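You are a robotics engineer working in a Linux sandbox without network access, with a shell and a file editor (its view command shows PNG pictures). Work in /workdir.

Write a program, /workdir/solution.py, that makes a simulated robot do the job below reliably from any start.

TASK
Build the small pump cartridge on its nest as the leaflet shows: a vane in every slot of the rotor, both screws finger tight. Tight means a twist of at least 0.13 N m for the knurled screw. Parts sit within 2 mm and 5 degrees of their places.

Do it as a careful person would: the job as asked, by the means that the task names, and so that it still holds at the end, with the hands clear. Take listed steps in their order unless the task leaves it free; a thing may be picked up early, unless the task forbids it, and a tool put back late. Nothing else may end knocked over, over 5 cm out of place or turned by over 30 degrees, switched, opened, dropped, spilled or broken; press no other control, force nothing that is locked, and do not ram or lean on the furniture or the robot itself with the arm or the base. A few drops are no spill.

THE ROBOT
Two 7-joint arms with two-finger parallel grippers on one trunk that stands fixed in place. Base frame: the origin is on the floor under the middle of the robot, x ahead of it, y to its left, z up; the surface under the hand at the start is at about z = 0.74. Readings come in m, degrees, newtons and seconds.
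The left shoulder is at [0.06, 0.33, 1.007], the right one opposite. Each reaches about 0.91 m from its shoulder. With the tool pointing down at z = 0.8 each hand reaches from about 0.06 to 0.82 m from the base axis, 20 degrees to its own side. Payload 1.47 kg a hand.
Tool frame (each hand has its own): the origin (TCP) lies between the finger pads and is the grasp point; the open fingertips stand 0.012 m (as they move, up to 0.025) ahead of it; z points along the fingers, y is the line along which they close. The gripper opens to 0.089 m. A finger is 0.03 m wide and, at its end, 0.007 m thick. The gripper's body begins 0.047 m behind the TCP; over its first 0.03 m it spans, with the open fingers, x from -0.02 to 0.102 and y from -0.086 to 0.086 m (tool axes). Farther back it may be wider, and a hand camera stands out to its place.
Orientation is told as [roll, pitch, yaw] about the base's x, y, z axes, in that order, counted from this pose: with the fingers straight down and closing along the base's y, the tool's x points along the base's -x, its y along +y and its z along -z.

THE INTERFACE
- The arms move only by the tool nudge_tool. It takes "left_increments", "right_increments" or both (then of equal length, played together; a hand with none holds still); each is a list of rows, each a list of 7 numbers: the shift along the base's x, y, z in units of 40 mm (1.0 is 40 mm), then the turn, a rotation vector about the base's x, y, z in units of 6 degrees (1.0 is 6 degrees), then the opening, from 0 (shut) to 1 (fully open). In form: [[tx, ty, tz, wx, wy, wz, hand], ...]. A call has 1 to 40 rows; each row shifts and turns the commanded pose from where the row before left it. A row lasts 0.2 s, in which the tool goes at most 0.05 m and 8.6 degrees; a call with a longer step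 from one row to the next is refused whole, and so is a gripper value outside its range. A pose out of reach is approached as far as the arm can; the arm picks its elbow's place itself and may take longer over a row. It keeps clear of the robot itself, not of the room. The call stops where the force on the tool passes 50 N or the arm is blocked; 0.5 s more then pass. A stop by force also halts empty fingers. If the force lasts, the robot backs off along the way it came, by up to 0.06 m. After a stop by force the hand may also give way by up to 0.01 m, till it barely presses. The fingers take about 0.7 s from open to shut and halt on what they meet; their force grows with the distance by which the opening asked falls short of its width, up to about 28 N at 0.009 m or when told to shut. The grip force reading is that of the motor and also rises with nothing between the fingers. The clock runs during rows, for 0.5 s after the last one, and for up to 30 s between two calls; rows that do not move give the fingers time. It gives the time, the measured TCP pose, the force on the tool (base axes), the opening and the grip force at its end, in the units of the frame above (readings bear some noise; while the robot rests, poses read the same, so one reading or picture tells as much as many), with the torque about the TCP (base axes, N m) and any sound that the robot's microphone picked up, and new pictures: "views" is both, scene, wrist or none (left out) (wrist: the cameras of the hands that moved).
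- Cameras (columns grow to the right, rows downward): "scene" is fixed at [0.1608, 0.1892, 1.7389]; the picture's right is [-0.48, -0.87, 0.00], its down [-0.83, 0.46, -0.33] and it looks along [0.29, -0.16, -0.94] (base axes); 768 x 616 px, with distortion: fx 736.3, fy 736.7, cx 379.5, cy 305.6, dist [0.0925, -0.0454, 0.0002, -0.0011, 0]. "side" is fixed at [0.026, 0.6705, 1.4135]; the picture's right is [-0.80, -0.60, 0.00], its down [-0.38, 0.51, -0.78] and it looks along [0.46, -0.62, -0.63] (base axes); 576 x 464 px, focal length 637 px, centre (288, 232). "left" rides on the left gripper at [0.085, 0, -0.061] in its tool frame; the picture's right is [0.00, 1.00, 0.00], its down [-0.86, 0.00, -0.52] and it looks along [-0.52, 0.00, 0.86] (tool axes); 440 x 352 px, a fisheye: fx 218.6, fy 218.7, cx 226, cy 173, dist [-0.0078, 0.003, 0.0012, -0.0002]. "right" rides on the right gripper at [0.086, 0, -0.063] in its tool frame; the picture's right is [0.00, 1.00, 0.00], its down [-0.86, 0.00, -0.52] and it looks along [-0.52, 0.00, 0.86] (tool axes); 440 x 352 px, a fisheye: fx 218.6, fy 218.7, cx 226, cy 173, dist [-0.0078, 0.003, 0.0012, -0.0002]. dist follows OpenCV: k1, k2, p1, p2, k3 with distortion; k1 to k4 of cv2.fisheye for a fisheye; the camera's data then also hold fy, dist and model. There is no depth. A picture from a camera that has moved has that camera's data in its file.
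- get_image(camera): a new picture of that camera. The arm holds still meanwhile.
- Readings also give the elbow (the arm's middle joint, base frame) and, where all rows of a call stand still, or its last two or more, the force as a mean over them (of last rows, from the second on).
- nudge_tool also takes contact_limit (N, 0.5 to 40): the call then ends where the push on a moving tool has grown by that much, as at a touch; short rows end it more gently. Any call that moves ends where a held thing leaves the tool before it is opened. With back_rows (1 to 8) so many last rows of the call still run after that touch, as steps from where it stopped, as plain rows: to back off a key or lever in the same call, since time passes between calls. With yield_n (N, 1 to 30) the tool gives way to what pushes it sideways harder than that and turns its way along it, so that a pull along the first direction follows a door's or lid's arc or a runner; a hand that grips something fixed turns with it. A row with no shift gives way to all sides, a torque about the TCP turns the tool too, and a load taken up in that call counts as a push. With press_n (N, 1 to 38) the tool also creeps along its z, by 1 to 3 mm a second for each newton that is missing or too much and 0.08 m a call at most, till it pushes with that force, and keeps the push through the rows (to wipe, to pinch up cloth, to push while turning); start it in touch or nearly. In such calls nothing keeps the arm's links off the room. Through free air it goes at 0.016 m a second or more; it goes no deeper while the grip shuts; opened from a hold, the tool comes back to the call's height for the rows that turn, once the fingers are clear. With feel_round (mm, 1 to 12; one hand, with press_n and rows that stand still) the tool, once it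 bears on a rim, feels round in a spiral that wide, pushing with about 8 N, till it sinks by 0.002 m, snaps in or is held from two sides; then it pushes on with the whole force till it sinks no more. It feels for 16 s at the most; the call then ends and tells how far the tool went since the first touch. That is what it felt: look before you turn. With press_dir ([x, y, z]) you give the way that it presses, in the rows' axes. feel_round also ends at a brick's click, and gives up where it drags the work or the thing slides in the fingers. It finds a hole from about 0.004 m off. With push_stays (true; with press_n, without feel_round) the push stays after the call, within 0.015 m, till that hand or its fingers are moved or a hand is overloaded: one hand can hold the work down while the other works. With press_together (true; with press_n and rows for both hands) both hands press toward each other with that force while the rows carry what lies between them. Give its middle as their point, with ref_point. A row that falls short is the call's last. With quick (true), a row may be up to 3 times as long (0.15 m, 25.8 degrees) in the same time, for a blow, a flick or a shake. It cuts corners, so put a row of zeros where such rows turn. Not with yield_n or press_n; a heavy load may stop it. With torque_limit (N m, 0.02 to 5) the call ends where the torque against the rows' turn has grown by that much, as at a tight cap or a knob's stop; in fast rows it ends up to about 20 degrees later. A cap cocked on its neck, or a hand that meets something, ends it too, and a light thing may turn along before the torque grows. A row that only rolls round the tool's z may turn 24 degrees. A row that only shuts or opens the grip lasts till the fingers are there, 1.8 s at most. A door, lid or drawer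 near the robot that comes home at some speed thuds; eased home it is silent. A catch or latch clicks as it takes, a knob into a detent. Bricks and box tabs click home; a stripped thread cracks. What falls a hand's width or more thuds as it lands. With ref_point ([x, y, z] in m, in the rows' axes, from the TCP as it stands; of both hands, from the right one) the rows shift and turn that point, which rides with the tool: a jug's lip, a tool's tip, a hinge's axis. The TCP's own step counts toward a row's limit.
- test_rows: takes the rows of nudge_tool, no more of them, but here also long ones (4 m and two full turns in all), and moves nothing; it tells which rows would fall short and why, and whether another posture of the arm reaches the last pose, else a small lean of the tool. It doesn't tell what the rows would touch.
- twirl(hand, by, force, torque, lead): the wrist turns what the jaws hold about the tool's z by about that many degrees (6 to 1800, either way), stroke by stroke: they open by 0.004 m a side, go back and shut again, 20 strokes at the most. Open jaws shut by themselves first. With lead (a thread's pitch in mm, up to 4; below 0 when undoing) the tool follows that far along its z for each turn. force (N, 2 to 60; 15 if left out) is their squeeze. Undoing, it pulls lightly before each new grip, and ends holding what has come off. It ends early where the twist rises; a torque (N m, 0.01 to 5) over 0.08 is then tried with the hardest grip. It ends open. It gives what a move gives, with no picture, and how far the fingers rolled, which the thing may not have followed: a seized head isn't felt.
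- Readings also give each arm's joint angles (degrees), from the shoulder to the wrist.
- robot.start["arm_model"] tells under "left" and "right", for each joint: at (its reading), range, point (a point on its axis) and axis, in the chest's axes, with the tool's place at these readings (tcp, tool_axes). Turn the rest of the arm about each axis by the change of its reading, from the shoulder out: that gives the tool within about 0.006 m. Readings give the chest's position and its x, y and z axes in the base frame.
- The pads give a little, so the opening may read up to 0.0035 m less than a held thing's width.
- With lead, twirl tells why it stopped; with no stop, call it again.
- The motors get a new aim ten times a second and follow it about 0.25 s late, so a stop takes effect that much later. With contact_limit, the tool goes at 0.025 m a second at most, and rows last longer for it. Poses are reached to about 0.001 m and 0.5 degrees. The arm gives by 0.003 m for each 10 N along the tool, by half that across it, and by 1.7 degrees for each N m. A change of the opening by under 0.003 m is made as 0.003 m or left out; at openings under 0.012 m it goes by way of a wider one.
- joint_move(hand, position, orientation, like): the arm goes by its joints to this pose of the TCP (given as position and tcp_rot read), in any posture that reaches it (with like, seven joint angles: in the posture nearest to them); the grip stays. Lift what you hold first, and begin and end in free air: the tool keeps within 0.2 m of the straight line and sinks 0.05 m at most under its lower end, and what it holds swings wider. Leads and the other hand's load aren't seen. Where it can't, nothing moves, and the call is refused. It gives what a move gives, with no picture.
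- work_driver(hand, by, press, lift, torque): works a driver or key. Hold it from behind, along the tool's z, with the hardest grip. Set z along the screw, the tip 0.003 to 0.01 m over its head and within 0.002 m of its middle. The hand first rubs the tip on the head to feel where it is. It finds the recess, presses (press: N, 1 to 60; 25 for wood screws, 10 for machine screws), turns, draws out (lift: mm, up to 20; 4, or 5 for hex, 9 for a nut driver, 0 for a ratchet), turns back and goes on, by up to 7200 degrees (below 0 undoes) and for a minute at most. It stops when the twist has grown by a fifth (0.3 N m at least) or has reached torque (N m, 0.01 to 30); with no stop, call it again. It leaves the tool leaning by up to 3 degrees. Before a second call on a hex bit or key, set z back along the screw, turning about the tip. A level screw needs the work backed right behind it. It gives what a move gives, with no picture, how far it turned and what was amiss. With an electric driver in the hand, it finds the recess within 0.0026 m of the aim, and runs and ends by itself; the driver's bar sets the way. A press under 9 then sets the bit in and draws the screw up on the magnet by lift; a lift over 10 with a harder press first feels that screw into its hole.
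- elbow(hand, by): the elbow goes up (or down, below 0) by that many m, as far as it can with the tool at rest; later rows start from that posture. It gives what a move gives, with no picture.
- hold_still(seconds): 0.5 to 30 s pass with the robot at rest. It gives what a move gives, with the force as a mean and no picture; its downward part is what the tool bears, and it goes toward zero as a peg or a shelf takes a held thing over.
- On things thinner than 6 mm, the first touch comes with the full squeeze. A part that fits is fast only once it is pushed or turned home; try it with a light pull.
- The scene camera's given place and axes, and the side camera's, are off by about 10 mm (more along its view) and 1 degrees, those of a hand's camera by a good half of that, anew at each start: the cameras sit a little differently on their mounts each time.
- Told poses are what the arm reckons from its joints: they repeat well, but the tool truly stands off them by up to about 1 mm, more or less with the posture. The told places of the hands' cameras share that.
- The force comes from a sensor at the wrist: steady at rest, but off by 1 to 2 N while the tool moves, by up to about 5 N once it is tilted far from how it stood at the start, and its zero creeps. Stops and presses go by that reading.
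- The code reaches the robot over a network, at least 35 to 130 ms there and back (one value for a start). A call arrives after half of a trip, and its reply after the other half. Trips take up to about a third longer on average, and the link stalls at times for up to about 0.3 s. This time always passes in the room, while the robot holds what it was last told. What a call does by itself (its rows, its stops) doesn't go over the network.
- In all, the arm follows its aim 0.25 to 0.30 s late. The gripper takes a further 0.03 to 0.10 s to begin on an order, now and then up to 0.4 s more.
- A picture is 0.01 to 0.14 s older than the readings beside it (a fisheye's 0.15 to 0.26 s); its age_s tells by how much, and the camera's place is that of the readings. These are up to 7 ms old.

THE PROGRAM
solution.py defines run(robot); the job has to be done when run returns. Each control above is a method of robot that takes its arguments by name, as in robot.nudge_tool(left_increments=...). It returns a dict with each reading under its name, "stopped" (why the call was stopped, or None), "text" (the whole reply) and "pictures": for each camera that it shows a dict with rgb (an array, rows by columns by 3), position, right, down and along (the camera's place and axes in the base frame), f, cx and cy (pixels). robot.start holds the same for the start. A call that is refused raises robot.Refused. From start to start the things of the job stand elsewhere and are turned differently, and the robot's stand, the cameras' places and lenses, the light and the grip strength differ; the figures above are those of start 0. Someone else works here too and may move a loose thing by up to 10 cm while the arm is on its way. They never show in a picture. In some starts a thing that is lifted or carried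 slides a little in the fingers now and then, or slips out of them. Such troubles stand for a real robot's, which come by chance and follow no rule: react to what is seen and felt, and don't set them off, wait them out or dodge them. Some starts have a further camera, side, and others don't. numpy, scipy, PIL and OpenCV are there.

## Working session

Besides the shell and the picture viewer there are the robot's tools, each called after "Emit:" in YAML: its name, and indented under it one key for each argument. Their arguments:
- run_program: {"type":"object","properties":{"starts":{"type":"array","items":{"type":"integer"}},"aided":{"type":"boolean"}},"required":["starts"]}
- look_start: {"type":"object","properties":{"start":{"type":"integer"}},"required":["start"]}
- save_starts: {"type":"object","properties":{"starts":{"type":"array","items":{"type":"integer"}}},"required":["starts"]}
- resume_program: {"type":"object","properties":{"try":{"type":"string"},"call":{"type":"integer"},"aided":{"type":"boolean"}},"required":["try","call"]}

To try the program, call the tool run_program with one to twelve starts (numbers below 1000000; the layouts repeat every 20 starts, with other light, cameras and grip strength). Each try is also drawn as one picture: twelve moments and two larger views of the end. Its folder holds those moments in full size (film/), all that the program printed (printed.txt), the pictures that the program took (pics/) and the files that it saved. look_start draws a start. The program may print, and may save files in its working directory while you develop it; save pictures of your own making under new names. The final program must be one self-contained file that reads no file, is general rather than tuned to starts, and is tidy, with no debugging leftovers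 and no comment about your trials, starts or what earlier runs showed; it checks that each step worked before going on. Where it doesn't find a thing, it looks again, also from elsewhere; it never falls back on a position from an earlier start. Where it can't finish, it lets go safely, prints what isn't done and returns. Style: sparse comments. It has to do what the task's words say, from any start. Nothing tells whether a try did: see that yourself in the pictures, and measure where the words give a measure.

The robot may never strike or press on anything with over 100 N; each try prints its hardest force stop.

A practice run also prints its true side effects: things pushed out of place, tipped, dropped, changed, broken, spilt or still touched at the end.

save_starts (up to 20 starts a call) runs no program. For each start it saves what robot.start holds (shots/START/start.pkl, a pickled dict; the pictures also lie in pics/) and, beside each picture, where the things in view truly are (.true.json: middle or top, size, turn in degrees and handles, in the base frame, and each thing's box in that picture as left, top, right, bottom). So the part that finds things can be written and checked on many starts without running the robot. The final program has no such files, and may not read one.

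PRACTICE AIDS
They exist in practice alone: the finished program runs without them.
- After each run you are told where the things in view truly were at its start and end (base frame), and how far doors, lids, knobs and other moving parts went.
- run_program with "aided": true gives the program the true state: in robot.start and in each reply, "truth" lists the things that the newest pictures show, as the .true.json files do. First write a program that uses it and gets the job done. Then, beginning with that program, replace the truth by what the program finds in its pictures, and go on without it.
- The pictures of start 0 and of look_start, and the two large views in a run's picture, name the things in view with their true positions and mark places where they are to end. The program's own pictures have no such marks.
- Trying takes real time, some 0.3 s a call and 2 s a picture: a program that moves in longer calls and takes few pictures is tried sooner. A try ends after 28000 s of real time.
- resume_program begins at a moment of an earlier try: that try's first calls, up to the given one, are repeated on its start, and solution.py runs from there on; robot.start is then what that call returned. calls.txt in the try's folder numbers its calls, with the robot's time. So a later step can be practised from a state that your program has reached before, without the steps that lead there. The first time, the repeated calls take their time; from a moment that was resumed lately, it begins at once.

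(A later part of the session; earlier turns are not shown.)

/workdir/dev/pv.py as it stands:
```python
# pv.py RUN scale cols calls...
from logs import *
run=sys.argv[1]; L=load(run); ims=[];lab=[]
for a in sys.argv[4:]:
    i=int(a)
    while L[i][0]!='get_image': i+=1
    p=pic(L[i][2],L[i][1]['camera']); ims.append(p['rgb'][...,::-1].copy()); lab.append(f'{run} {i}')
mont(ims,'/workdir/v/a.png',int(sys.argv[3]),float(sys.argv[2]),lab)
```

Emit:
run_program:
  starts: [49,3,4,16,19,1,11,12,13,14,15,18]
  aided: true

```text
start 49: the program ran to its end; ended at 1844 s after 689 calls; force stops 0; side effects: none; picture: runs/028_start49/film.png
truly, at the start (base frame, m): outlet plate middle [0.395, 0.063, 0.75], turned 179.0 degrees; small cam ring middle [0.487, 0.429, 0.752], turned -41.0 degrees; slotted rotor middle [0.477, 0.161, 0.752], turned -159.0 degrees; small vane middle [0.366, -0.127, 0.757], turned 9.0 degrees; small vane middle [0.372, -0.161, 0.757], turned 9.0 degrees; small vane middle [0.377, -0.195, 0.757], turned 9.0 degrees; small vane middle [0.383, -0.228, 0.757], turned 9.0 degrees; small vane middle [0.388, -0.262, 0.757], turned 9.0 degrees; small vane middle [0.406, -0.121, 0.757], turned 9.0 degrees; small vane middle [0.411, -0.154, 0.757], turned 9.0 degrees; small vane middle [0.417, -0.188, 0.757], turned 9.0 degrees; small vane middle [0.422, -0.222, 0.757], turned 9.0 degrees; small vane middle [0.428, -0.255, 0.757], turned 9.0 degrees; inlet cover middle [0.562, 0.274, 0.753], turned -105.0 degrees; short dowel middle [0.509, -0.068, 0.771], turned -71.0 degrees; short dowel middle [0.521, -0.106, 0.771], turned -71.0 degrees
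truly, at the end (base frame, m): outlet plate middle [0.5, 0.049, 0.77], turned -91.0 degrees; small cam ring middle [0.5, 0.05, 0.792], turned -91.0 degrees; slotted rotor middle [0.5, 0.049, 0.792], turned 161.0 degrees; inlet cover middle [0.5, 0.05, 0.817], turned -91.0 degrees; short dowel middle [0.536, 0.049, 0.797], turned -46.0 degrees; short dowel middle [0.464, 0.05, 0.798], turned -99.0 degrees; knurled screw middle [0.476, 0.074, 0.81], turned -25.0 degrees; knurled screw middle [0.525, 0.024, 0.81], turned 125.0 degrees
The cartridge is built and both screws are tight.
  80 TROUBLE the dowel slipped out (test)
 173 TROUBLE the dowel slipped out (test)
 259 TROUBLE the vane slipped out (test)
 526 TROUBLE the screw slipped out (test)
 596 TROUBLE the screw slipped out (test)
 real 2581 cpu 210

start 3: the program ran to its end; ended at 1688 s after 666 calls; force stops 0; side effects: none; picture: runs/028_start3/film.png
truly, at the start (base frame, m): outlet plate middle [0.453, 0.114, 0.75], turned -148.0 degrees; small cam ring middle [0.672, 0.435, 0.752], turned -93.0 degrees; slotted rotor middle [0.67, -0.104, 0.752], turned 150.0 degrees; small vane middle [0.39, -0.036, 0.757], turned 11.0 degrees; small vane middle [0.397, -0.069, 0.757], turned 11.0 degrees; small vane middle [0.403, -0.103, 0.757], turned 11.0 degrees; small vane middle [0.409, -0.136, 0.757], turned 11.0 degrees; small vane middle [0.416, -0.169, 0.757], turned 11.0 degrees; small vane middle [0.429, -0.028, 0.757], turned 11.0 degrees; small vane middle [0.436, -0.062, 0.757], turned 11.0 degrees; small vane middle [0.442, -0.095, 0.757], turned 11.0 degrees; small vane middle [0.449, -0.129, 0.757], turned 11.0 degrees; small vane middle [0.455, -0.162, 0.757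], turned 11.0 degrees; inlet cover middle [0.645, 0.153, 0.753], turned 31.0 degrees; short dowel middle [0.544, -0.096, 0.771], turned -79.0 degrees; short dowel middle [0.551, -0.136, 0.771], turned -79.0 degrees
truly, at the end (base frame, m): outlet plate middle [0.55, 0.1, 0.77], turned -90.0 degrees; small cam ring middle [0.55, 0.1, 0.792], turned -91.0 degrees; slotted rotor middle [0.55, 0.1, 0.792], turned 162.0 degrees; small vane middle [0.562, 0.117, 0.792], turned 54.0 degrees; small vane middle [0.55, 0.121, 0.792], turned 90.0 degrees; small vane middle [0.55, 0.078, 0.792], turned 90.0 degrees; small vane middle [0.562, 0.082, 0.792], turned 126.0 degrees; small vane middle [0.537, 0.117, 0.792], turned -54.0 degrees; small vane middle [0.57, 0.106, 0.792], turned 18.0 degrees; small vane middle [0.571, 0.093, 0.792], turned -17.0 degrees; small vane middle [0.528, 0.093, 0.792], turned 17.0 degrees; small vane middle [0.529, 0.106, 0.792], turned -18.0 degrees; small vane middle [0.537, 0.082, 0.792], turned 56.0 degrees; inlet cover middle [0.55, 0.1, 0.817], turned 90.0 degrees; short dowel middle [0.514, 0.1, 0.797], turned 75.0 degrees; short dowel middle [0.585, 0.1, 0.797], turned -85.0 degrees
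The cartridge is built and both screws are tight.
  84 TROUBLE the dowel slipped out (test)
 171 TROUBLE the dowel slipped out (test)
 251    STOP stopped in row 4 (right hand): the held thing left the tool; the commanded pose is now the measur
 251 TROUBLE the vane slipped out (test)
 498 TROUBLE the screw slipped out (test)
 559 TROUBLE the screw slipped out (test)
 600    STOP stopped in row 3 (right hand): the held thing left the tool; the commanded pose is now the measur
 600 TROUBLE the screw slipped out of the fingers
 real 2250 cpu 200

start 4: the program ran to its end; ended at 1861 s after 696 calls; force stops 0; side effects: none; picture: runs/028_start4/film.png
truly, at the start (base frame, m): outlet plate middle [0.676, 0.41, 0.75], turned -60.0 degrees; small cam ring middle [0.535, 0.366, 0.752], turned 56.0 degrees; slotted rotor middle [0.501, 0.093, 0.752], turned 118.0 degrees; small vane middle [0.576, -0.108, 0.757], turned -27.0 degrees; small vane middle [0.561, -0.138, 0.757], turned -27.0 degrees; small vane middle [0.545, -0.169, 0.757], turned -27.0 degrees; small vane middle [0.53, -0.199, 0.757], turned -27.0 degrees; small vane middle [0.514, -0.229, 0.757], turned -27.0 degrees; small vane middle [0.612, -0.126, 0.757], turned -27.0 degrees; small vane middle [0.596, -0.157, 0.757], turned -27.0 degrees; small vane middle [0.581, -0.187, 0.757], turned -27.0 degrees; small vane middle [0.565, -0.217, 0.757], turned -27.0 degrees; small vane middle [0.55, -0.247, 0.757], turned -27.0 degrees; inlet cover middle [0.523, 0.2, 0.753], turned -85.0 degrees; short dowel middle [0.711, 0.001, 0.771], turned -103.0 degrees; short dowel middle [0.702, -0.038, 0.771], turned -103.0 degrees
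truly, at the end (base frame, m): outlet plate middle [0.6, 0.049, 0.77], turned -90.0 degrees; small cam ring middle [0.6, 0.05, 0.792], turned 90.0 degrees; slotted rotor middle [0.6, 0.05, 0.792], turned 125.0 degrees; small vane middle [0.613, 0.067, 0.792], turned 53.0 degrees; small vane middle [0.62, 0.043, 0.792], turned -18.0 degrees; small vane middle [0.579, 0.057, 0.792], turned -19.0 degrees; small vane middle [0.62, 0.056, 0.792], turned 18.0 degrees; small vane middle [0.58, 0.044, 0.792], turned 17.0 degrees; small vane middle [0.588, 0.067, 0.792], turned -55.0 degrees; small vane middle [0.612, 0.032, 0.792], turned 125.0 degrees; small vane middle [0.6, 0.071, 0.792], turned -91.0 degrees; small vane middle [0.6, 0.027, 0.792], turned -91.0 degrees; small vane middle [0.587, 0.032, 0.792], turned 54.0 degrees; inlet cover middle [0.6, 0.05, 0.817], turned -91.0 degrees; short dowel middle [0.565, 0.05, 0.798], turned -66.0 degrees; short dowel middle [0.636, 0.049, 0.797], turned -92.0 degrees
The cartridge is built and both screws are tight.
  61    STOP stopped in row 5 (left hand): the held thing left the tool; the commanded pose is now the measure
  61 TROUBLE the plate slipped out of the fingers
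 106 STOP refused it found no way there; nothing moved
 116 TROUBLE the dowel slipped out (test)
 177 TROUBLE the dowel slipped out (test)
 267    STOP stopped in row 5 (right hand): the held thing left the tool; the commanded pose is now the measur
 267 TROUBLE the vane slipped out (test)
 528 TROUBLE the screw slipped out (test)
 594 TROUBLE the screw slipped out (test)
 real 2556 cpu 264

start 16: the program ran to its end; ended at 967 s after 369 calls; force stops 0; side effects: none; picture: runs/028_start16/film.png
truly, at the start (base frame, m): outlet plate middle [0.436, 0.164, 0.75], turned 51.0 degrees; small cam ring middle [0.45, 0.049, 0.752], turned 2.0 degrees; slotted rotor middle [0.424, 0.274, 0.752], turned -84.0 degrees; small vane middle [0.484, -0.054, 0.757], turned -4.0 degrees; small vane middle [0.482, -0.088, 0.757], turned -4.0 degrees; small vane middle [0.48, -0.122, 0.757], turned -4.0 degrees; small vane middle [0.477, -0.156, 0.757], turned -4.0 degrees; small vane middle [0.475, -0.19, 0.757], turned -4.0 degrees; small vane middle [0.524, -0.057, 0.757], turned -4.0 degrees; small vane middle [0.522, -0.091, 0.757], turned -4.0 degrees; small vane middle [0.519, -0.125, 0.757], turned -4.0 degrees; small vane middle [0.517, -0.159, 0.757], turned -4.0 degrees; small vane middle [0.515, -0.193, 0.757], turned -4.0 degrees; inlet cover middle [0.587, 0.246, 0.753], turned -90.0 degrees; short dowel middle [0.653, -0.105, 0.771], turned -82.0 degrees; short dowel middle [0.659, -0.144, 0.771], turned -82.0 degrees
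truly, at the end (base frame, m): outlet plate middle [0.55, 0.05, 0.77], turned 89.0 degrees; small cam ring middle [0.55, 0.049, 0.792], turned -91.0 degrees; slotted rotor middle [0.551, 0.048, 0.808], turned -89.0 degrees; small vane middle [0.484, -0.054, 0.757], turned -4.0 degrees; small vane middle [0.482, -0.088, 0.757], turned -4.0 degrees; small vane middle [0.48, -0.122, 0.757], turned -4.0 degrees; small vane middle [0.477, -0.156, 0.757], turned -4.0 degrees; small vane middle [0.475, -0.19, 0.757], turned -4.0 degrees; small vane middle [0.524, -0.057, 0.757], turned -4.0 degrees; small vane middle [0.522, -0.091, 0.757], turned -4.0 degrees; small vane middle [0.519, -0.125, 0.757], turned -4.0 degrees; small vane middle [0.517, -0.159, 0.757], turned -4.0 degrees; small vane middle [0.515, -0.193, 0.757], turned -4.0 degrees; inlet cover middle [0.587, 0.246, 0.753], turned -90.0 degrees; short dowel middle [0.515, 0.049, 0.798], turned -16.0 degrees; short dowel middle [0.586, 0.049, 0.798], turned -101.0 degrees
Stopped: no hand can bring the rotor to its place. Not done: fit the rotor, fit the vanes, fit the cover, put in the screws, tighten the screws.
  95 TROUBLE the dowel slipped out (test)
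 163 TROUBLE the dowel slipped out (test)
 203    STOP stopped in row 8 (left hand): the held thing left the tool; the commanded pose is now the measure
 203 TROUBLE the rotor slipped out of the fingers
 220 TROUBLE the rotor slipped out (test)
 367 TROUBLE stopped no hand can bring the rotor to its place
 real 1451 cpu 264

start 19: the program ran to its end; ended at 1764 s after 665 calls; force stops 0; side effects: none; picture: runs/028_start19/film.png
truly, at the start (base frame, m): outlet plate middle [0.36, 0.062, 0.75], turned 85.0 degrees; small cam ring middle [0.381, 0.211, 0.752], turned 34.0 degrees; slotted rotor middle [0.553, 0.187, 0.752], turned 29.0 degrees; small vane middle [0.453, -0.111, 0.757], turned 0.0 degrees; small vane middle [0.453, -0.145, 0.757], turned 0.0 degrees; small vane middle [0.453, -0.179, 0.757], turned 0.0 degrees; small vane middle [0.454, -0.213, 0.757], turned 0.0 degrees; small vane middle [0.454, -0.247, 0.757], turned 0.0 degrees; small vane middle [0.493, -0.111, 0.757], turned 0.0 degrees; small vane middle [0.493, -0.145, 0.757], turned 0.0 degrees; small vane middle [0.493, -0.179, 0.757], turned 0.0 degrees; small vane middle [0.494, -0.213, 0.757], turned 0.0 degrees; small vane middle [0.494, -0.247, 0.757], turned 0.0 degrees; inlet cover middle [0.584, 0.304, 0.753], turned -94.0 degrees; short dowel middle [0.595, 0.001, 0.771], turned -108.0 degrees; short dowel middle [0.583, -0.037, 0.771], turned -108.0 degrees
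truly, at the end (base frame, m): outlet plate middle [0.5, 0.049, 0.77], turned 89.0 degrees; small cam ring middle [0.5, 0.049, 0.792], turned 89.0 degrees; slotted rotor middle [0.5, 0.05, 0.792], turned 16.0 degrees; small vane middle [0.513, 0.067, 0.792], turned 52.0 degrees; small vane middle [0.501, 0.071, 0.792], turned 88.0 degrees; small vane middle [0.5, 0.028, 0.792], turned 88.0 degrees; small vane middle [0.513, 0.032, 0.792], turned -56.0 degrees; small vane middle [0.489, 0.067, 0.792], turned -56.0 degrees; small vane middle [0.48, 0.044, 0.792], turned 16.0 degrees; small vane middle [0.48, 0.057, 0.792], turned -20.0 degrees; small vane middle [0.521, 0.056, 0.792], turned 16.0 degrees; small vane middle [0.52, 0.042, 0.792], turned -20.0 degrees; small vane middle [0.487, 0.032, 0.792], turned 52.0 degrees; inlet cover middle [0.5, 0.049, 0.817], turned -92.0 degrees; short dowel middle [0.464, 0.05, 0.797], turned -137.0 degrees; short dowel middle [0.535, 0.048, 0.797], turned -82.0 degrees
The cartridge is built and both screws are tight.
  81 TROUBLE the dowel slipped out (test)
 228 TROUBLE the dowel slipped out (test)
 311 TROUBLE the vane slipped out (test)
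 503 TROUBLE the screw slipped out (test)
 563 TROUBLE the screw slipped out (test)
 real 2375 cpu 265

start 1: the program ran to its end; ended at 2892 s after 1165 calls; force stops 0; side effects: none; picture: runs/028_start1/film.png
truly, at the start (base frame, m): outlet plate middle [0.603, -0.002, 0.75], turned 171.0 degrees; small cam ring middle [0.373, -0.066, 0.752], turned -1.0 degrees; slotted rotor middle [0.563, 0.124, 0.752], turned -102.0 degrees; small vane middle [0.391, -0.155, 0.757], turned -13.0 degrees; small vane middle [0.384, -0.188, 0.757], turned -13.0 degrees; small vane middle [0.376, -0.221, 0.757], turned -13.0 degrees; small vane middle [0.369, -0.254, 0.757], turned -13.0 degrees; small vane middle [0.361, -0.287, 0.757], turned -13.0 degrees; small vane middle [0.43, -0.163, 0.757], turned -13.0 degrees; small vane middle [0.423, -0.196, 0.757], turned -13.0 degrees; small vane middle [0.415, -0.23, 0.757], turned -13.0 degrees; small vane middle [0.408, -0.263, 0.757], turned -13.0 degrees; small vane middle [0.401, -0.296, 0.757], turned -13.0 degrees; inlet cover middle [0.458, 0.204, 0.753], turned 93.0 degrees; short dowel middle [0.601, -0.104, 0.771], turned -115.0 degrees; short dowel middle [0.584, -0.14, 0.771], turned -115.0 degrees
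truly, at the end (base frame, m): outlet plate middle [0.5, 0.0, 0.77], turned -89.0 degrees; small cam ring middle [0.5, 0.0, 0.792], turned -89.0 degrees; slotted rotor middle [0.5, 0.0, 0.792], turned -91.0 degrees; small vane middle [0.521, 0.006, 0.792], turned 17.0 degrees; inlet cover middle [0.5, 0.0, 0.817], turned 90.0 degrees; short dowel middle [0.536, 0.0, 0.798], turned 146.0 degrees; short dowel middle [0.464, 0.0, 0.798], turned 167.0 degrees; knurled screw middle [0.475, 0.024, 0.815], turned -90.0 degrees; knurled screw middle [0.52, -0.158, 0.746], turned 155.0 degrees
Stopped: the screw could not be fitted. Not done: put in the screws, tighten the screws.
 something at the screw
 822 TROUBLE the fingers met something at the screw
 836 TROUBLE the fingers met something at the screw
 852 TROUBLE the fingers met something at the screw
 866 TROUBLE the fingers met something at the screw
 890 TROUBLE the fingers met something at the screw
 914 TROUBLE the fingers met something at the screw
 938 TROUBLE the fingers met something at the screw
 962 TROUBLE the fingers met something at the screw
 986 TROUBLE the fingers met something at the screw
1010 TROUBLE the fingers met something at the screw
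1163 TROUBLE the fingers met something at the screw
1163 TROUBLE postponed the screw could not be fitted
1163 TROUBLE stopped the screw could not be fitted
 real 3518 cpu 669

start 11: the program ran to its end; ended at 2433 s after 944 calls; force stops 0; side effects: none; picture: runs/028_start11/film.png
truly, at the start (base frame, m): outlet plate middle [0.434, -0.022, 0.75], turned -144.0 degrees; small cam ring middle [0.511, 0.348, 0.752], turned -6.0 degrees; slotted rotor middle [0.679, 0.255, 0.752], turned 133.0 degrees; small vane middle [0.481, -0.162, 0.757], turned 5.0 degrees; small vane middle [0.485, -0.196, 0.757], turned 5.0 degrees; small vane middle [0.488, -0.23, 0.757], turned 5.0 degrees; small vane middle [0.491, -0.264, 0.757], turned 5.0 degrees; small vane middle [0.494, -0.297, 0.757], turned 5.0 degrees; small vane middle [0.521, -0.158, 0.757], turned 5.0 degrees; small vane middle [0.524, -0.192, 0.757], turned 5.0 degrees; small vane middle [0.528, -0.226, 0.757], turned 5.0 degrees; small vane middle [0.531, -0.26, 0.757], turned 5.0 degrees; small vane middle [0.534, -0.294, 0.757], turned 5.0 degrees; inlet cover middle [0.432, 0.18, 0.753], turned 173.0 degrees; short dowel middle [0.607, -0.109, 0.771], turned -87.0 degrees; short dowel middle [0.608, -0.149, 0.771], turned -87.0 degrees
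truly, at the end (base frame, m): outlet plate middle [0.55, -0.001, 0.77], turned -90.0 degrees; small cam ring middle [0.55, -0.001, 0.792], turned -90.0 degrees; slotted rotor middle [0.55, 0.0, 0.792], turned 90.0 degrees; small vane middle [0.538, -0.018, 0.792], turned 54.0 degrees; small vane middle [0.55, -0.022, 0.792], turned 90.0 degrees; small vane middle [0.55, 0.021, 0.792], turned 90.0 degrees; small vane middle [0.563, -0.018, 0.792], turned -54.0 degrees; small vane middle [0.537, 0.017, 0.792], turned 126.0 degrees; small vane middle [0.57, 0.006, 0.792], turned 18.0 degrees; small vane middle [0.571, -0.007, 0.792], turned -18.0 degrees; small vane middle [0.527, -0.008, 0.792], turned 18.0 degrees; small vane middle [0.529, 0.006, 0.792], turned -18.0 degrees; small vane middle [0.564, 0.019, 0.792], turned 54.0 degrees; inlet cover middle [0.55, -0.001, 0.817], turned 91.0 degrees; short dowel middle [0.514, -0.001, 0.798], turned -11.0 degrees; short dowel middle [0.585, -0.001, 0.797], turned 14.0 degrees
The cartridge is built and both screws are tight.
  88 TROUBLE the dowel slipped out (test)
 167 TROUBLE the dowel slipped out (test)
 351 TROUBLE the dowel is not in the fingers
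 502 TROUBLE the vane slipped out (test)
 693 TROUBLE the screw slipped out (test)
 722 TROUBLE the fingers met something at the screw
 736 TROUBLE the fingers met something at the screw
 751 TROUBLE the fingers met something at the screw
 766 TROUBLE the fingers met something at the screw
 780 TROUBLE the fingers met something at the screw
 849 TROUBLE the screw slipped out (test)
 real 3384 cpu 487

start 12: the program ran to its end; ended at 1653 s after 657 calls; force stops 0; side effects: none; picture: runs/028_start12/film.png
truly, at the start (base frame, m): outlet plate middle [0.39, 0.141, 0.75], turned -109.0 degrees; small cam ring middle [0.421, 0.378, 0.752], turned -28.0 degrees; slotted rotor middle [0.546, 0.039, 0.752], turned 130.0 degrees; small vane middle [0.324, -0.172, 0.757], turned 26.0 degrees; small vane middle [0.339, -0.202, 0.757], turned 26.0 degrees; small vane middle [0.354, -0.233, 0.757], turned 26.0 degrees; small vane middle [0.369, -0.263, 0.757], turned 26.0 degrees; small vane middle [0.383, -0.294, 0.757], turned 26.0 degrees; small vane middle [0.36, -0.154, 0.757], turned 26.0 degrees; small vane middle [0.375, -0.185, 0.757], turned 26.0 degrees; small vane middle [0.39, -0.215, 0.757], turned 26.0 degrees; small vane middle [0.405, -0.246, 0.757], turned 26.0 degrees; small vane middle [0.419, -0.276, 0.757], turned 26.0 degrees; inlet cover middle [0.555, 0.302, 0.753], turned -52.0 degrees; short dowel middle [0.515, -0.148, 0.771], turned -87.0 degrees; short dowel middle [0.516, -0.188, 0.771], turned -87.0 degrees
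truly, at the end (base frame, m): outlet plate middle [0.45, 0.0, 0.77], turned -90.0 degrees; small cam ring middle [0.45, -0.001, 0.792], turned -90.0 degrees; slotted rotor middle [0.45, 0.0, 0.792], turned 126.0 degrees; small vane middle [0.462, 0.017, 0.792], turned 54.0 degrees; small vane middle [0.45, 0.021, 0.792], turned 90.0 degrees; small vane middle [0.45, -0.022, 0.792], turned 90.0 degrees; small vane middle [0.463, -0.018, 0.792], turned 126.0 degrees; small vane middle [0.437, 0.017, 0.792], turned 126.0 degrees; small vane middle [0.47, -0.007, 0.792], turned -18.0 degrees; small vane middle [0.47, 0.006, 0.792], turned 18.0 degrees; small vane middle [0.429, -0.007, 0.792], turned 18.0 degrees; small vane middle [0.43, 0.006, 0.792], turned -18.0 degrees; small vane middle [0.437, -0.018, 0.792], turned 54.0 degrees; inlet cover middle [0.45, -0.001, 0.817], turned -91.0 degrees; short dowel middle [0.414, 0.0, 0.798], turned 131.0 degrees; short dowel middle [0.485, -0.001, 0.797], turned -90.0 degrees
The cartridge is built and both screws are tight.
  94 TROUBLE the dowel slipped out (test)
 179 TROUBLE the dowel slipped out (test)
 248    STOP stopped in row 7 (right hand): the held thing left the tool; the commanded pose is now the measur
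 248 TROUBLE the vane slipped out of the fingers
 286 TROUBLE the vane slipped out (test)
 494 TROUBLE the screw slipped out (test)
 557 TROUBLE the screw slipped out (test)
 real 2226 cpu 177

start 13: the program ran to its end; ended at 1709 s after 591 calls; force stops 0; side effects: none; picture: runs/028_start13/film.png
truly, at the start (base frame, m): outlet plate middle [0.445, 0.118, 0.75], turned 126.0 degrees; small cam ring middle [0.416, 0.269, 0.752], turned -20.0 degrees; slotted rotor middle [0.584, 0.05, 0.752], turned -26.0 degrees; small vane middle [0.39, -0.092, 0.757], turned 17.0 degrees; small vane middle [0.4, -0.124, 0.757], turned 17.0 degrees; small vane middle [0.41, -0.157, 0.757], turned 17.0 degrees; small vane middle [0.421, -0.189, 0.757], turned 17.0 degrees; small vane middle [0.431, -0.222, 0.757], turned 17.0 degrees; small vane middle [0.428, -0.08, 0.757], turned 17.0 degrees; small vane middle [0.439, -0.112, 0.757], turned 17.0 degrees; small vane middle [0.449, -0.145, 0.757], turned 17.0 degrees; small vane middle [0.459, -0.177, 0.757], turned 17.0 degrees; small vane middle [0.469, -0.21, 0.757], turned 17.0 degrees; inlet cover middle [0.566, 0.313, 0.753], turned 79.0 degrees; short dowel middle [0.547, -0.155, 0.771], turned -68.0 degrees; short dowel middle [0.562, -0.192, 0.771], turned -68.0 degrees
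truly, at the end (base frame, m): outlet plate middle [0.5, 0.0, 0.77], turned 89.0 degrees; small cam ring middle [0.5, 0.0, 0.792], turned -91.0 degrees; slotted rotor middle [0.5, 0.0, 0.792], turned -18.0 degrees; small vane middle [0.512, 0.018, 0.792], turned 54.0 degrees; small vane middle [0.5, 0.021, 0.792], turned 90.0 degrees; small vane middle [0.487, 0.018, 0.792], turned -54.0 degrees; small vane middle [0.499, -0.021, 0.792], turned 90.0 degrees; small vane middle [0.512, -0.017, 0.792], turned -54.0 degrees; small vane middle [0.52, 0.007, 0.792], turned 18.0 degrees; small vane middle [0.479, -0.007, 0.792], turned 18.0 degrees; small vane middle [0.479, 0.007, 0.792], turned -18.0 degrees; small vane middle [0.52, -0.007, 0.792], turned -18.0 degrees; small vane middle [0.487, -0.017, 0.792], turned 54.0 degrees; inlet cover middle [0.5, 0.0, 0.817], turned 89.0 degrees; short dowel middle [0.464, 0.001, 0.797], turned 12.0 degrees; short dowel middle [0.535, 0.0, 0.797], turned -9.0 degrees
The cartridge is built and both screws are tight.
  91 TROUBLE the dowel slipped out (test)
 176 TROUBLE the dowel slipped out (test)
 193    STOP stopped in row 6 (right hand): the held thing left the tool; the commanded pose is now the measur
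 193 TROUBLE the ring slipped out of the fingers
 231 TROUBLE the rotor slipped out (test)
 350    STOP stopped in row 6 (right hand): the held thing left the tool; the commanded pose is now the measur
 350 TROUBLE the vane slipped out of the fingers
 459 TROUBLE the screw slipped out (test)
 491 TROUBLE the screw slipped out (test)
 real 2530 cpu 219

start 14: the program ran to its end; ended at 1804 s after 682 calls; force stops 0; side effects: none; picture: runs/028_start14/film.png
truly, at the start (base frame, m): outlet plate middle [0.729, -0.009, 0.75], turned -14.0 degrees; small cam ring middle [0.653, 0.215, 0.752], turned -75.0 degrees; slotted rotor middle [0.537, -0.064, 0.752], turned 9.0 degrees; small vane middle [0.511, -0.234, 0.757], turned 12.0 degrees; small vane middle [0.519, -0.267, 0.757], turned 12.0 degrees; small vane middle [0.526, -0.3, 0.757], turned 12.0 degrees; small vane middle [0.533, -0.333, 0.757], turned 12.0 degrees; small vane middle [0.541, -0.367, 0.757], turned 12.0 degrees; small vane middle [0.55, -0.225, 0.757], turned 12.0 degrees; small vane middle [0.558, -0.258, 0.757], turned 12.0 degrees; small vane middle [0.565, -0.291, 0.757], turned 12.0 degrees; small vane middle [0.572, -0.325, 0.757], turned 12.0 degrees; small vane middle [0.58, -0.358, 0.757], turned 12.0 degrees; inlet cover middle [0.608, 0.091, 0.753], turned -55.0 degrees; short dowel middle [0.734, -0.183, 0.771], turned -120.0 degrees; short dowel middle [0.714, -0.218, 0.771], turned -120.0 degrees
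truly, at the end (base frame, m): outlet plate middle [0.65, -0.051, 0.77], turned -90.0 degrees; small cam ring middle [0.65, -0.05, 0.792], turned -90.0 degrees; slotted rotor middle [0.65, -0.05, 0.792], turned 16.0 degrees; small vane middle [0.651, -0.029, 0.792], turned 88.0 degrees; small vane middle [0.638, -0.033, 0.792], turned -56.0 degrees; small vane middle [0.637, -0.068, 0.792], turned 52.0 degrees; small vane middle [0.649, -0.073, 0.792], turned 88.0 degrees; small vane middle [0.662, -0.068, 0.792], turned 124.0 degrees; small vane middle [0.63, -0.043, 0.792], turned -20.0 degrees; small vane middle [0.63, -0.056, 0.792], turned 16.0 degrees; small vane middle [0.673, -0.044, 0.792], turned 16.0 degrees; inlet cover middle [0.65, -0.051, 0.817], turned -90.0 degrees; short dowel middle [0.614, -0.051, 0.798], turned -44.0 degrees; short dowel middle [0.685, -0.051, 0.797], turned -76.0 degrees; knurled screw middle [0.675, -0.076, 0.81], turned -135.0 degrees; knurled screw middle [0.625, -0.026, 0.81], turned 135.0 degrees
The cartridge is built and both screws are tight.
  89 TROUBLE the dowel slipped out (test)
 174 TROUBLE the dowel slipped out (test)
 367 TROUBLE the vane slipped out (test)
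 554 TROUBLE the screw slipped out (test)
 590 TROUBLE the screw slipped out (test)
 real 2574 cpu 291

start 15: the program ran to its end; ended at 1698 s after 679 calls; force stops 0; side effects: none; picture: runs/028_start15/film.png
truly, at the start (base frame, m): outlet plate middle [0.501, 0.145, 0.75], turned 93.0 degrees; small cam ring middle [0.726, 0.446, 0.752], turned -166.0 degrees; slotted rotor middle [0.623, 0.267, 0.752], turned -54.0 degrees; small vane middle [0.536, 0.03, 0.757], turned -7.0 degrees; small vane middle [0.532, -0.003, 0.757], turned -7.0 degrees; small vane middle [0.528, -0.037, 0.757], turned -7.0 degrees; small vane middle [0.523, -0.071, 0.757], turned -7.0 degrees; small vane middle [0.519, -0.105, 0.757], turned -7.0 degrees; small vane middle [0.576, 0.025, 0.757], turned -7.0 degrees; small vane middle [0.572, -0.008, 0.757], turned -7.0 degrees; small vane middle [0.567, -0.042, 0.757], turned -7.0 degrees; small vane middle [0.563, -0.076, 0.757], turned -7.0 degrees; small vane middle [0.559, -0.11, 0.757], turned -7.0 degrees; inlet cover middle [0.739, 0.205, 0.753], turned -61.0 degrees; short dowel middle [0.756, -0.036, 0.771], turned -124.0 degrees; short dowel middle [0.733, -0.069, 0.771], turned -124.0 degrees
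truly, at the end (base frame, m): outlet plate middle [0.65, 0.1, 0.77], turned 90.0 degrees; small cam ring middle [0.65, 0.1, 0.792], turned 90.0 degrees; slotted rotor middle [0.65, 0.1, 0.792], turned -54.0 degrees; small vane middle [0.663, 0.118, 0.792], turned 53.0 degrees; small vane middle [0.629, 0.107, 0.792], turned -18.0 degrees; small vane middle [0.671, 0.093, 0.792], turned -18.0 degrees; small vane middle [0.67, 0.107, 0.792], turned 18.0 degrees; small vane middle [0.63, 0.094, 0.792], turned 18.0 degrees; small vane middle [0.638, 0.117, 0.792], turned -54.0 degrees; small vane middle [0.65, 0.122, 0.792], turned -90.0 degrees; small vane middle [0.663, 0.082, 0.792], turned -54.0 degrees; small vane middle [0.65, 0.079, 0.792], turned 90.0 degrees; small vane middle [0.637, 0.083, 0.792], turned 54.0 degrees; inlet cover middle [0.65, 0.1, 0.817], turned -90.0 degrees; short dowel middle [0.615, 0.1, 0.797], turned 72.0 degrees; short dowel middle [0.686, 0.1, 0.797], turned -125.0 degrees
The cartridge is built and both screws are tight.
  53 TROUBLE the pin tray is not to be seen
 139 TROUBLE the dowel slipped out (test)
 212 TROUBLE the dowel slipped out (test)
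 308 TROUBLE the vane slipped out (test)
 551 TROUBLE the screw slipped out (test)
 587 TROUBLE the screw slipped out (test)
 real 2211 cpu 234

start 18: the program ran to its end; ended at 1956 s after 733 calls; force stops 0; side effects: none; picture: runs/028_start18/film.png
truly, at the start (base frame, m): outlet plate middle [0.433, -0.031, 0.75], turned 14.0 degrees; small cam ring middle [0.657, 0.296, 0.752], turned -53.0 degrees; slotted rotor middle [0.648, 0.135, 0.752], turned -57.0 degrees; small vane middle [0.431, -0.159, 0.757], turned -9.0 degrees; small vane middle [0.426, -0.193, 0.757], turned -9.0 degrees; small vane middle [0.42, -0.227, 0.757], turned -9.0 degrees; small vane middle [0.415, -0.26, 0.757], turned -9.0 degrees; small vane middle [0.41, -0.294, 0.757], turned -9.0 degrees; small vane middle [0.471, -0.166, 0.757], turned -9.0 degrees; small vane middle [0.465, -0.199, 0.757], turned -9.0 degrees; small vane middle [0.46, -0.233, 0.757], turned -9.0 degrees; small vane middle [0.455, -0.266, 0.757], turned -9.0 degrees; small vane middle [0.449, -0.3, 0.757], turned -9.0 degrees; inlet cover middle [0.512, 0.116, 0.753], turned 85.0 degrees; short dowel middle [0.646, -0.026, 0.771], turned -80.0 degrees; short dowel middle [0.654, -0.065, 0.771], turned -80.0 degrees
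truly, at the end (base frame, m): outlet plate middle [0.55, 0.0, 0.77], turned 90.0 degrees; small cam ring middle [0.55, 0.0, 0.792], turned -91.0 degrees; slotted rotor middle [0.55, 0.0, 0.792], turned -90.0 degrees; small vane middle [0.537, -0.017, 0.792], turned 54.0 degrees; small vane middle [0.53, 0.007, 0.792], turned -18.0 degrees; small vane middle [0.571, -0.007, 0.792], turned -18.0 degrees; small vane middle [0.53, -0.007, 0.792], turned 18.0 degrees; small vane middle [0.57, 0.006, 0.792], turned 18.0 degrees; small vane middle [0.538, 0.017, 0.792], turned -54.0 degrees; small vane middle [0.563, -0.018, 0.792], turned -54.0 degrees; small vane middle [0.55, -0.022, 0.792], turned 90.0 degrees; small vane middle [0.55, 0.021, 0.792], turned 90.0 degrees; small vane middle [0.563, 0.017, 0.792], turned 54.0 degrees; inlet cover middle [0.55, 0.0, 0.817], turned 89.0 degrees; short dowel middle [0.514, 0.0, 0.797], turned -136.0 degrees; short dowel middle [0.585, -0.001, 0.797], turned -100.0 degrees
The cartridge is built and both screws are tight.
14    STOP stopped in row 7 (left hand): the held thing left the tool; the commanded pose is now the measure
 414 TROUBLE the vane slipped out of the fingers
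 522    STOP stopped in row 2 (right hand): the held thing left the tool; the commanded pose is now the measur
 529    STOP stopped in row 6 (right hand): the held thing left the tool; the commanded pose is now the measur
 529 TROUBLE the vane slipped out of the fingers
 557    STOP stopped in row 2 (right hand): the held thing left the tool; the commanded pose is now the measur
 565    STOP stopped in row 10 (right hand): the held thing left the tool; the commanded pose is now the measu
 565 TROUBLE the vane slipped out of the fingers
 real 2708 cpu 288
```

```bash
cd /workdir && cp dev/final_025.py solution.py; for r in runs/028_*; do echo -n "${r#runs/028_}: "; grep -E " (nest|survey) " $r/log.txt | grep -v -E "mount|measure|locate" | sed -E 's/^ *[0-9]+ (survey )?//; s/\[.*\]//; s/ +other /\//' | tr '\n' '|'; echo; done; grep -n -E "pin tray|mount" runs/028_start15/log.txt | head -8 | cut -c1-160
```

```text
start1: nest 0.92 |vane tray 0.84/0.45|plate 0.81/0.45|pin tray 0.78/0.47|rotor 0.73/0.15|ring 0.72/0.46|cover 0.67/0.31|
start11: nest 0.85 |ring 0.8/0.41|rotor 0.8/0.19|vane tray 0.8/0.43|plate 0.74/0.43|pin tray 0.72/0.41|cover 0.71/0.28|
start12: nest 0.9 |vane tray 0.8/0.48|cover 0.76/0.29|pin tray 0.75/0.5|rotor 0.69/0.17|ring 0.68/0.41|plate 0.64/0.48|
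start13: nest 0.86 |vane tray 0.82/0.34|pin tray 0.74/0.45|rotor 0.72/0.18|ring 0.71/0.37|plate 0.7/0.48|cover 0.64/0.23|
start14: nest 0.87 |vane tray 0.82/0.28|pin tray 0.75/0.44|ring 0.74/0.37|cover 0.69/0.31|plate 0.68/0.42|rotor 0.62/0.19|
start15: nest 1.0 |vane tray 0.83/0.46|ring 0.75/0.45|cover 0.7/0.29|plate 0.69/0.47|rotor 0.63/0.21|nest 0.93 |vane tray 0.84/0.47|cover 0.79/0.3|ring 0.79/0.42|plate 0.7/0.47|pin tray 0.7/0.41|rotor 0.69/0.17|
start16: nest 0.92 |vane tray 0.83/0.45|cover 0.74/0.26|pin tray 0.74/0.37|ring 0.7/0.32|plate 0.66/0.47|rotor 0.61/0.15|
start18: nest 0.91 |vane tray 0.84/0.45|ring 0.8/0.37|rotor 0.79/0.19|plate 0.77/0.47|cover 0.76/0.28|pin tray 0.74/0.5|
start19: nest 0.91 |vane tray 0.83/0.48|ring 0.76/0.34|pin tray 0.75/0.38|plate 0.59/0.51|rotor 0.57/0.16|cover 0.55/0.3|
start3: nest 0.95 |vane tray 0.85/0.46|ring 0.77/0.31|pin tray 0.75/0.34|rotor 0.72/0.15|plate 0.69/0.46|cover 0.67/0.25|
start4: nest 0.96 |vane tray 0.78/0.44|rotor 0.76/0.2|ring 0.75/0.42|plate 0.74/0.42|pin tray 0.7/0.4|cover 0.69/0.3|
start49: nest 0.95 |vane tray 0.83/0.35|pin tray 0.76/0.49|cover 0.75/0.25|plate 0.73/0.48|rotor 0.7/0.16|ring 0.68/0.38|
8:  36 mount [-7.86  4.47  0.19 -0.36  0.4  -0.06] nest [649.92  99.67  90.07] 0.86 [0.17 0.14 0.2  0.02 0.02 0.02]
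11:  53 mount [ 3.79 -0.11  3.47 -0.18 -0.42  0.34] nest [649.63 100.54  89.92] 0.89 [0.1  0.07 0.16 0.02 0.02 0.02]
17:  53 TROUBLE the pin tray is not to be seen
22:  86 mount [ 0.14 -0.06 -0.08 -0.02 -0.06  0.06] nest [649.82  99.58  89.95] 0.87 [0.13 0.13 0.19 0.03 0.02 0.03]
25: 103 mount [-0.22 -0.06 -0.04 -0.    0.09 -0.11] nest [649.65 100.5   90.06] 0.88 [0.13 0.07 0.19 0.01 0.02 0.02]
30: 103 survey pin tray 0.7 [721.56 -85.5   56.01] other 0.41
32: 103 pin tray ends 168.59813 41.916855
48: 132 locate pin tray [0.87] [0.96] [ 0.23 -0.11 -0.46]
```

```bash
cd /workdir && awk '$1>=693 && $1<=850' runs/028_start11/log.txt | cut -c1-230 | head -70
```

```text
 693 # drop screw 4 [564. -71.  82.]
 693 TROUBLE the screw slipped out (test)
 694 # hunt screw t 1563.5
 702 locate vane tray [0.27, 0] [0.94, 0.95] [ 0.32  0.17 -0.15]
 702 locate pin tray [0.82, 0] [0.92, 0.93] [ 0.16  0.13 -0.11]
 702 look_for [563.97 -70.46] [(0.84, [572.0, -166.0, 7.0], 83, False), (0.84, [572.0, -166.0, 7.0], 83, False), (0.83, [572.0, -166.0, 7.0], 83, False)]
 702 found []
 702 # advance screw t None
 702 way out right [-13.68  37.59   0.  ] room 5 lean 0.0 at [  3.    0.  -24.3]
 705 touch -1.8531057917340377 [ 1.6 -0.2  1. ]
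 706 press -1.953105791734174 [ 1.4 -0.6  2.9]
 707 dragged [-12.59  35.97  -1.75] [ 2.3 -2.3  4.5]
 708 # hunt screw t 1609.9
 716 locate vane tray [0.81, 0] [0.97, 0.97] [-0.18 -0.36  0.04]
 716 locate pin tray [0.93, 0] [0.93, 0.93] [ 0.34 -0.1   0.01]
 716 look_for [ 572.22 -166.36] [(np.float64(0.81), [562.0, -131.0, 7.0], 83, False), (np.float64(0.81), [563.0, -131.0, 7.0], 83, False), (np.float64(0.81), [562.0, -131.0, 7.0], 83, False)]
 716 found []
 716 # advance screw t None
 716 plan screw ('right', 25.4, 'w', 18.5, 'lean', 0, 0, 'room', 2.6, 20.0, 'wind', 284, 274, None, [606.0, -492.0])
 718 spot 0.81 -0.0 [ 0.1  -0.51 -0.  ]
 720    push [-0.03 -0.39  7.9 ] [-0.2 -0.2  0.2] [ 0.03  0.22 -0.01]
 721    push [ 0.19 -0.27  7.9 ] [-0.4  0.1  0.5] [-0.03  0.22 -0.02]
 722    push [ 0.34 -0.08  7.9 ] [0.2 0.1 0.5] [ 0.    0.21 -0.01]
 722 TROUBLE the fingers met something at the screw
 722 # hunt screw t 1646.7
 730 locate vane tray [0.62, 0] [0.62, 0.99] [-0.04  0.05  0.01]
 730 locate pin tray [0.95, 0] [0.88, 0.88] [-0.15 -0.02 -0.04]
 730 look_for [ 562.59 -131.52] [(np.float64(0.78), [563.0, -131.0, 7.0], 83, False), (np.float64(0.78), [563.0, -131.0, 7.0], 83, False), (np.float64(0.78), [563.0, -131.0, 7.0], 83, False)]
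 730 found []
 730 # advance screw t None
 730 plan screw ('right', 29.0, 'w', 18.5, 'lean', 0, 0, 'room', 1.9, 20.0, 'wind', 284, 273, None, [606.0, -492.0])
 732 spot 0.81 0.2 [ 0.02 -0.87 -0.  ]
 734    push [-0.6  -0.59  8.5 ] [0.4 0.2 0.2] [0.   0.31 0.  ]
 735    push [-1.15 -0.81  8.5 ] [0.  0.  0.6] [ 0.03  0.22 -0.01]
 736    push [-0.85 -0.71  8.5 ] [-0.3  0.   0.2] [0.02 0.22 0.  ]
 736 TROUBLE the fingers met something at the screw
 736 # hunt screw t 1690.3
 744 locate vane tray [0.63, 0] [0.98, 0.98] [ 0.05  0.03 -0.01]
 744 locate pin tray [0.95, 0] [0.89, 0.89] [ 0.06  0.19 -0.03]
 744 look_for [ 562.56 -131.68] [(np.float64(0.74), [563.0, -131.0, 7.0], 83, False), (np.float64(0.74), [563.0, -131.0, 7.0], 83, False), (np.float64(0.74), [563.0, -131.0, 7.0], 83, False)]
 744 found []
 744 # advance screw t None
 744 plan screw ('right', 29.2, 'w', 18.5, 'lean', 4, 4, 'room', 2.9, 20.0, 'wind', 284, 274, None, [606.0, -492.0])
 747 spot 0.73 -0.1 [ 0.03 -0.62 -0.  ]
 749    push [-1.06 -0.89  6.71] [-0.1  0.1  0.4] [ 0.05  0.25 -0.01]
 750    push [-0.55 -0.6   6.71] [-0.1  0.1  0.1] [ 0.04  0.27 -0.01]
 751    push [-0.44 -0.81  6.61] [0.  0.5 0.5] [ 0.    0.26 -0.02]
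 751 TROUBLE the fingers met something at the screw
 751 # hunt screw t 1736.0
 759 locate vane tray [0.63, 0] [0.62, 0.98] [0.03 0.04 0.07]
 759 locate pin tray [0.96, 0] [0.89, 0.9] [-0.08 -0.04 -0.03]
 759 look_for [ 562.55 -131.32] [(np.float64(0.71), [563.0, -131.0, 7.0], 83, False), (np.float64(0.7), [563.0, -131.0, 7.0], 83, False), (np.float64(0.7), [563.0, -131.0, 7.0], 83, False)]
 759 found []
 759 # advance screw t None
 759 plan screw ('right', 31.4, 'w', 18.5, 'lean', 12, 12, 'room', 2.8, 20.0, 'wind', 284, 273, None, [606.0, -492.0])
 762 spot 0.83 -0.0 [ 0.28 -1.3  -0.  ]
 764    push [0.49 0.25 5.92] [0.1 0.  0.4] [-0.02  0.22  0.03]
 765    push [0.78 0.35 5.92] [-0.1  0.1  0.4] [-0.03  0.23  0.04]
 766    push [0.99 0.34 5.92] [-0.1 -0.1  0.1] [0.01 0.2  0.03]
 766 TROUBLE the fingers met something at the screw
 766 # hunt screw t 1781.6
 774 locate vane tray [0.63, 0] [0.6, 0.94] [-0.04 -0.02 -0.09]
 774 locate pin tray [0.95, 0] [0.83, 0.84] [0.02 0.09 0.  ]
 774 look_for [ 562.82 -132.01] [(np.float64(0.67), [563.0, -131.0, 7.0], 83, False), (np.float64(0.67), [563.0, -131.0, 7.0], 83, False), (np.float64(0.67), [563.0, -131.0, 7.0], 83, False)]
 774 found []
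 774 # advance screw t None
 774 plan screw ('right', 31.8, 'w', 18.5, 'lean', 0, 0, 'room', 1.7, 20.0, 'wind', 283, 273, None, [606.0, -492.0])
 776 spot 0.82 -0.1 [-0.1  -0.88 -0.  ]
 778    push [ 1.53  0.17 14.7 ] [-0.7  0.2  0.3] [0.01 0.22 0.  ]
 779    push [ 1.51  0.05 14.6 ] [-0.3  0.1  0.4] [0.05 0.23 0.  ]
```

```bash
cd /workdir && awk '$1>=780 && $1<=815' runs/028_start11/log.txt | cut -c1-200 | grep -v locate | head -14; echo; grep -n -E "drop screw|plan screw|way out|dragged|push|look_for" runs/028_start1/log.txt | awk -F: '{print $2}' | awk '$1>=690 && $1<=870' | cut -c1-150 | awk '!/push/ || !p {print} {p=/push/}' | head -40; cd dev; python3 pv.py 028_start11 1.5 2 718 724 
```

```text
 780    push [ 1.55  0.04 14.6 ] [-0.1  0.1  0.4] [0.05 0.24 0.  ]
 780 TROUBLE the fingers met something at the screw
 780 # hunt screw t 1826.4
 788 look_for [ 562.44 -131.65] [(np.float64(0.63), [562.0, -131.0, 7.0], 83, False), (np.float64(0.63), [562.0, -131.0, 7.0], 83, False), (np.float64(0.63), [562.0, -131.0, 7.0], 83, False)]
 788 found []
 788 # advance screw t None
 788 plan screw ('right', 32.6, 'w', 18.5, 'lean', 12, 12, 'room', 3.0, 12.0, 'wind', 285, 274, None, [606.0, -492.0])
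 791 spot 0.7 -0.3 [-0.05 -0.3  -0.  ]
 793    push [ 1.87 -0.9   7.32] [-0.1  0.2  0.3] [ 0.04  0.2  -0.04]
 794    push [ 1.58 -0.23  5.22] [-0.5  1.1  0.1] [ 0.04  0.17 -0.01]
 795    push [ 1.44 -1.36  5.02] [0.  0.  0.4] [ 0.08  0.22 -0.04]
 797 grip 17.7 [ 1.3 -0.3  0.8] [-0.98 -0.89 -0.18  0.06  0.2  -0.27]
 807 over [-0.25  3.2   0.81 -0.21] [ 1.5 -0.3  0.3]
 809 down 0 [-1.54  2.99  0.05 -0.21] [ 1.4 -0.2  0.2]

 723    push [-1.02 -0.51  2.59] [0.1 0.2 0.6] [-0.1   0.09  0.01]
 728 plan screw ('right', 4.4, 'w', 18.5, 'lean', 0, 0, 'room', 17.4, 11.7, 'wind', 311, 311, 'cover', [475.0, 25.0])
 744 plan screw ('right', 4.1, 'w', 18.5, 'lean', 0, 0, 'room', 20.0, 11.7, 'wind', 328, 324, 'cover', [524.0, -25.0])
 751 # drop screw 3 [ 535. -107.   44.]
 760 look_for [ 535.07 -106.71] [(0.8, [525.0, -177.0, 7.0], 83, False), (0.8, [525.0, -177.0, 7.0], 83, False), (0.8, [525.0, -177.0, 7.0], 83, False
 760 way out right [-20.    34.64   0.  ] room 5 lean 0.0 at [ 12.    0.  -24.3]
 765 dragged [-19.01  34.82  -3.25] [ 0.8  0.3 -0.1]
 774 look_for [ 524.86 -176.65] [(np.float64(0.79), [523.0, -168.0, 7.0], 83, False), (np.float64(0.79), [523.0, -168.0, 7.0], 83, False), (np.float64
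 774 way out right [-20.    34.64   0.  ] room 5 lean 0.0 at [ -3.    0.  -24.3]
 779 dragged [-19.16  34.99  -3.85] [1.  0.3 0. ]
 788 look_for [ 522.8  -168.25] [(np.float64(0.79), [519.0, -157.0, 7.0], 83, False), (np.float64(0.79), [519.0, -157.0, 7.0], 83, False), (np.float64
 788 plan screw ('right', 35.5, 'w', 18.5, 'lean', 0, 0, 'room', 1.7, 20.0, 'wind', 142, 92, None, [499.0, -445.0])
 792    push [ 0.87 -0.23  8.2 ] [-0.1  0.7  0.6] [-0.1   0.18  0.  ]
 802 look_for [ 519.39 -157.43] [(np.float64(0.75), [519.0, -157.0, 7.0], 83, False), (np.float64(0.75), [519.0, -157.0, 7.0], 83, False), (np.float64
 802 plan screw ('right', 37.6, 'w', 18.5, 'lean', 12, 12, 'room', 1.8, 20.0, 'wind', 142, 92, None, [499.0, -445.0])
 806    push [0.36 0.38 5.93] [ 0.  -0.3  0. ] [-0.02  0.18 -0.03]
 816 look_for [ 519.82 -157.21] [(np.float64(0.73), [519.0, -158.0, 7.0], 83, False), (np.float64(0.73), [519.0, -158.0, 7.0], 83, False), (np.float64
 816 plan screw ('right', 38.8, 'w', 18.5, 'lean', 0, 0, 'room', 1.3, 20.0, 'wind', 142, 92, None, [499.0, -445.0])
 820    push [-0.17  0.06  8.3 ] [-0.2  0.2  0.1] [-0.04  0.14  0.  ]
 830 look_for [ 519.44 -157.73] [(np.float64(0.68), [519.0, -158.0, 7.0], 83, False), (np.float64(0.67), [519.0, -158.0, 7.0], 83, False), (np.float64
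 830 plan screw ('right', 39.1, 'w', 18.5, 'lean', 0, 0, 'room', 2.2, 20.0, 'wind', 142, 91, None, [499.0, -445.0])
 834    push [ 1.19 -0.32  8.5 ] [0.  0.3 0. ] [-0.08  0.13  0.01]
 846 look_for [ 519.6  -157.79] [(np.float64(0.63), [519.0, -157.0, 7.0], 83, False), (np.float64(0.63), [519.0, -158.0, 7.0], 83, False), (np.float64
 846 plan screw ('right', 42.5, 'w', 18.5, 'lean', 12, 12, 'room', 2.2, 20.0, 'wind', 142, 92, None, [499.0, -445.0])
 850    push [ 1.43 -0.94  5.62] [-0.1  0.6  0.7] [-0.07  0.15 -0.03]
 860 look_for [ 519.53 -157.42] [(np.float64(0.61), [519.0, -158.0, 7.0], 83, False), (np.float64(0.61), [519.0, -158.0, 7.0], 83, False), (np.float64
 860 plan screw ('right', 41.7, 'w', 18.5, 'lean', 12, 12, 'room', 1.4, 20.0, 'wind', 143, 93, None, [499.0, -445.0])
 864    push [-0.3  -0.05  5.73] [-0.4  0.   0.3] [-0.05  0.11 -0.02]
```

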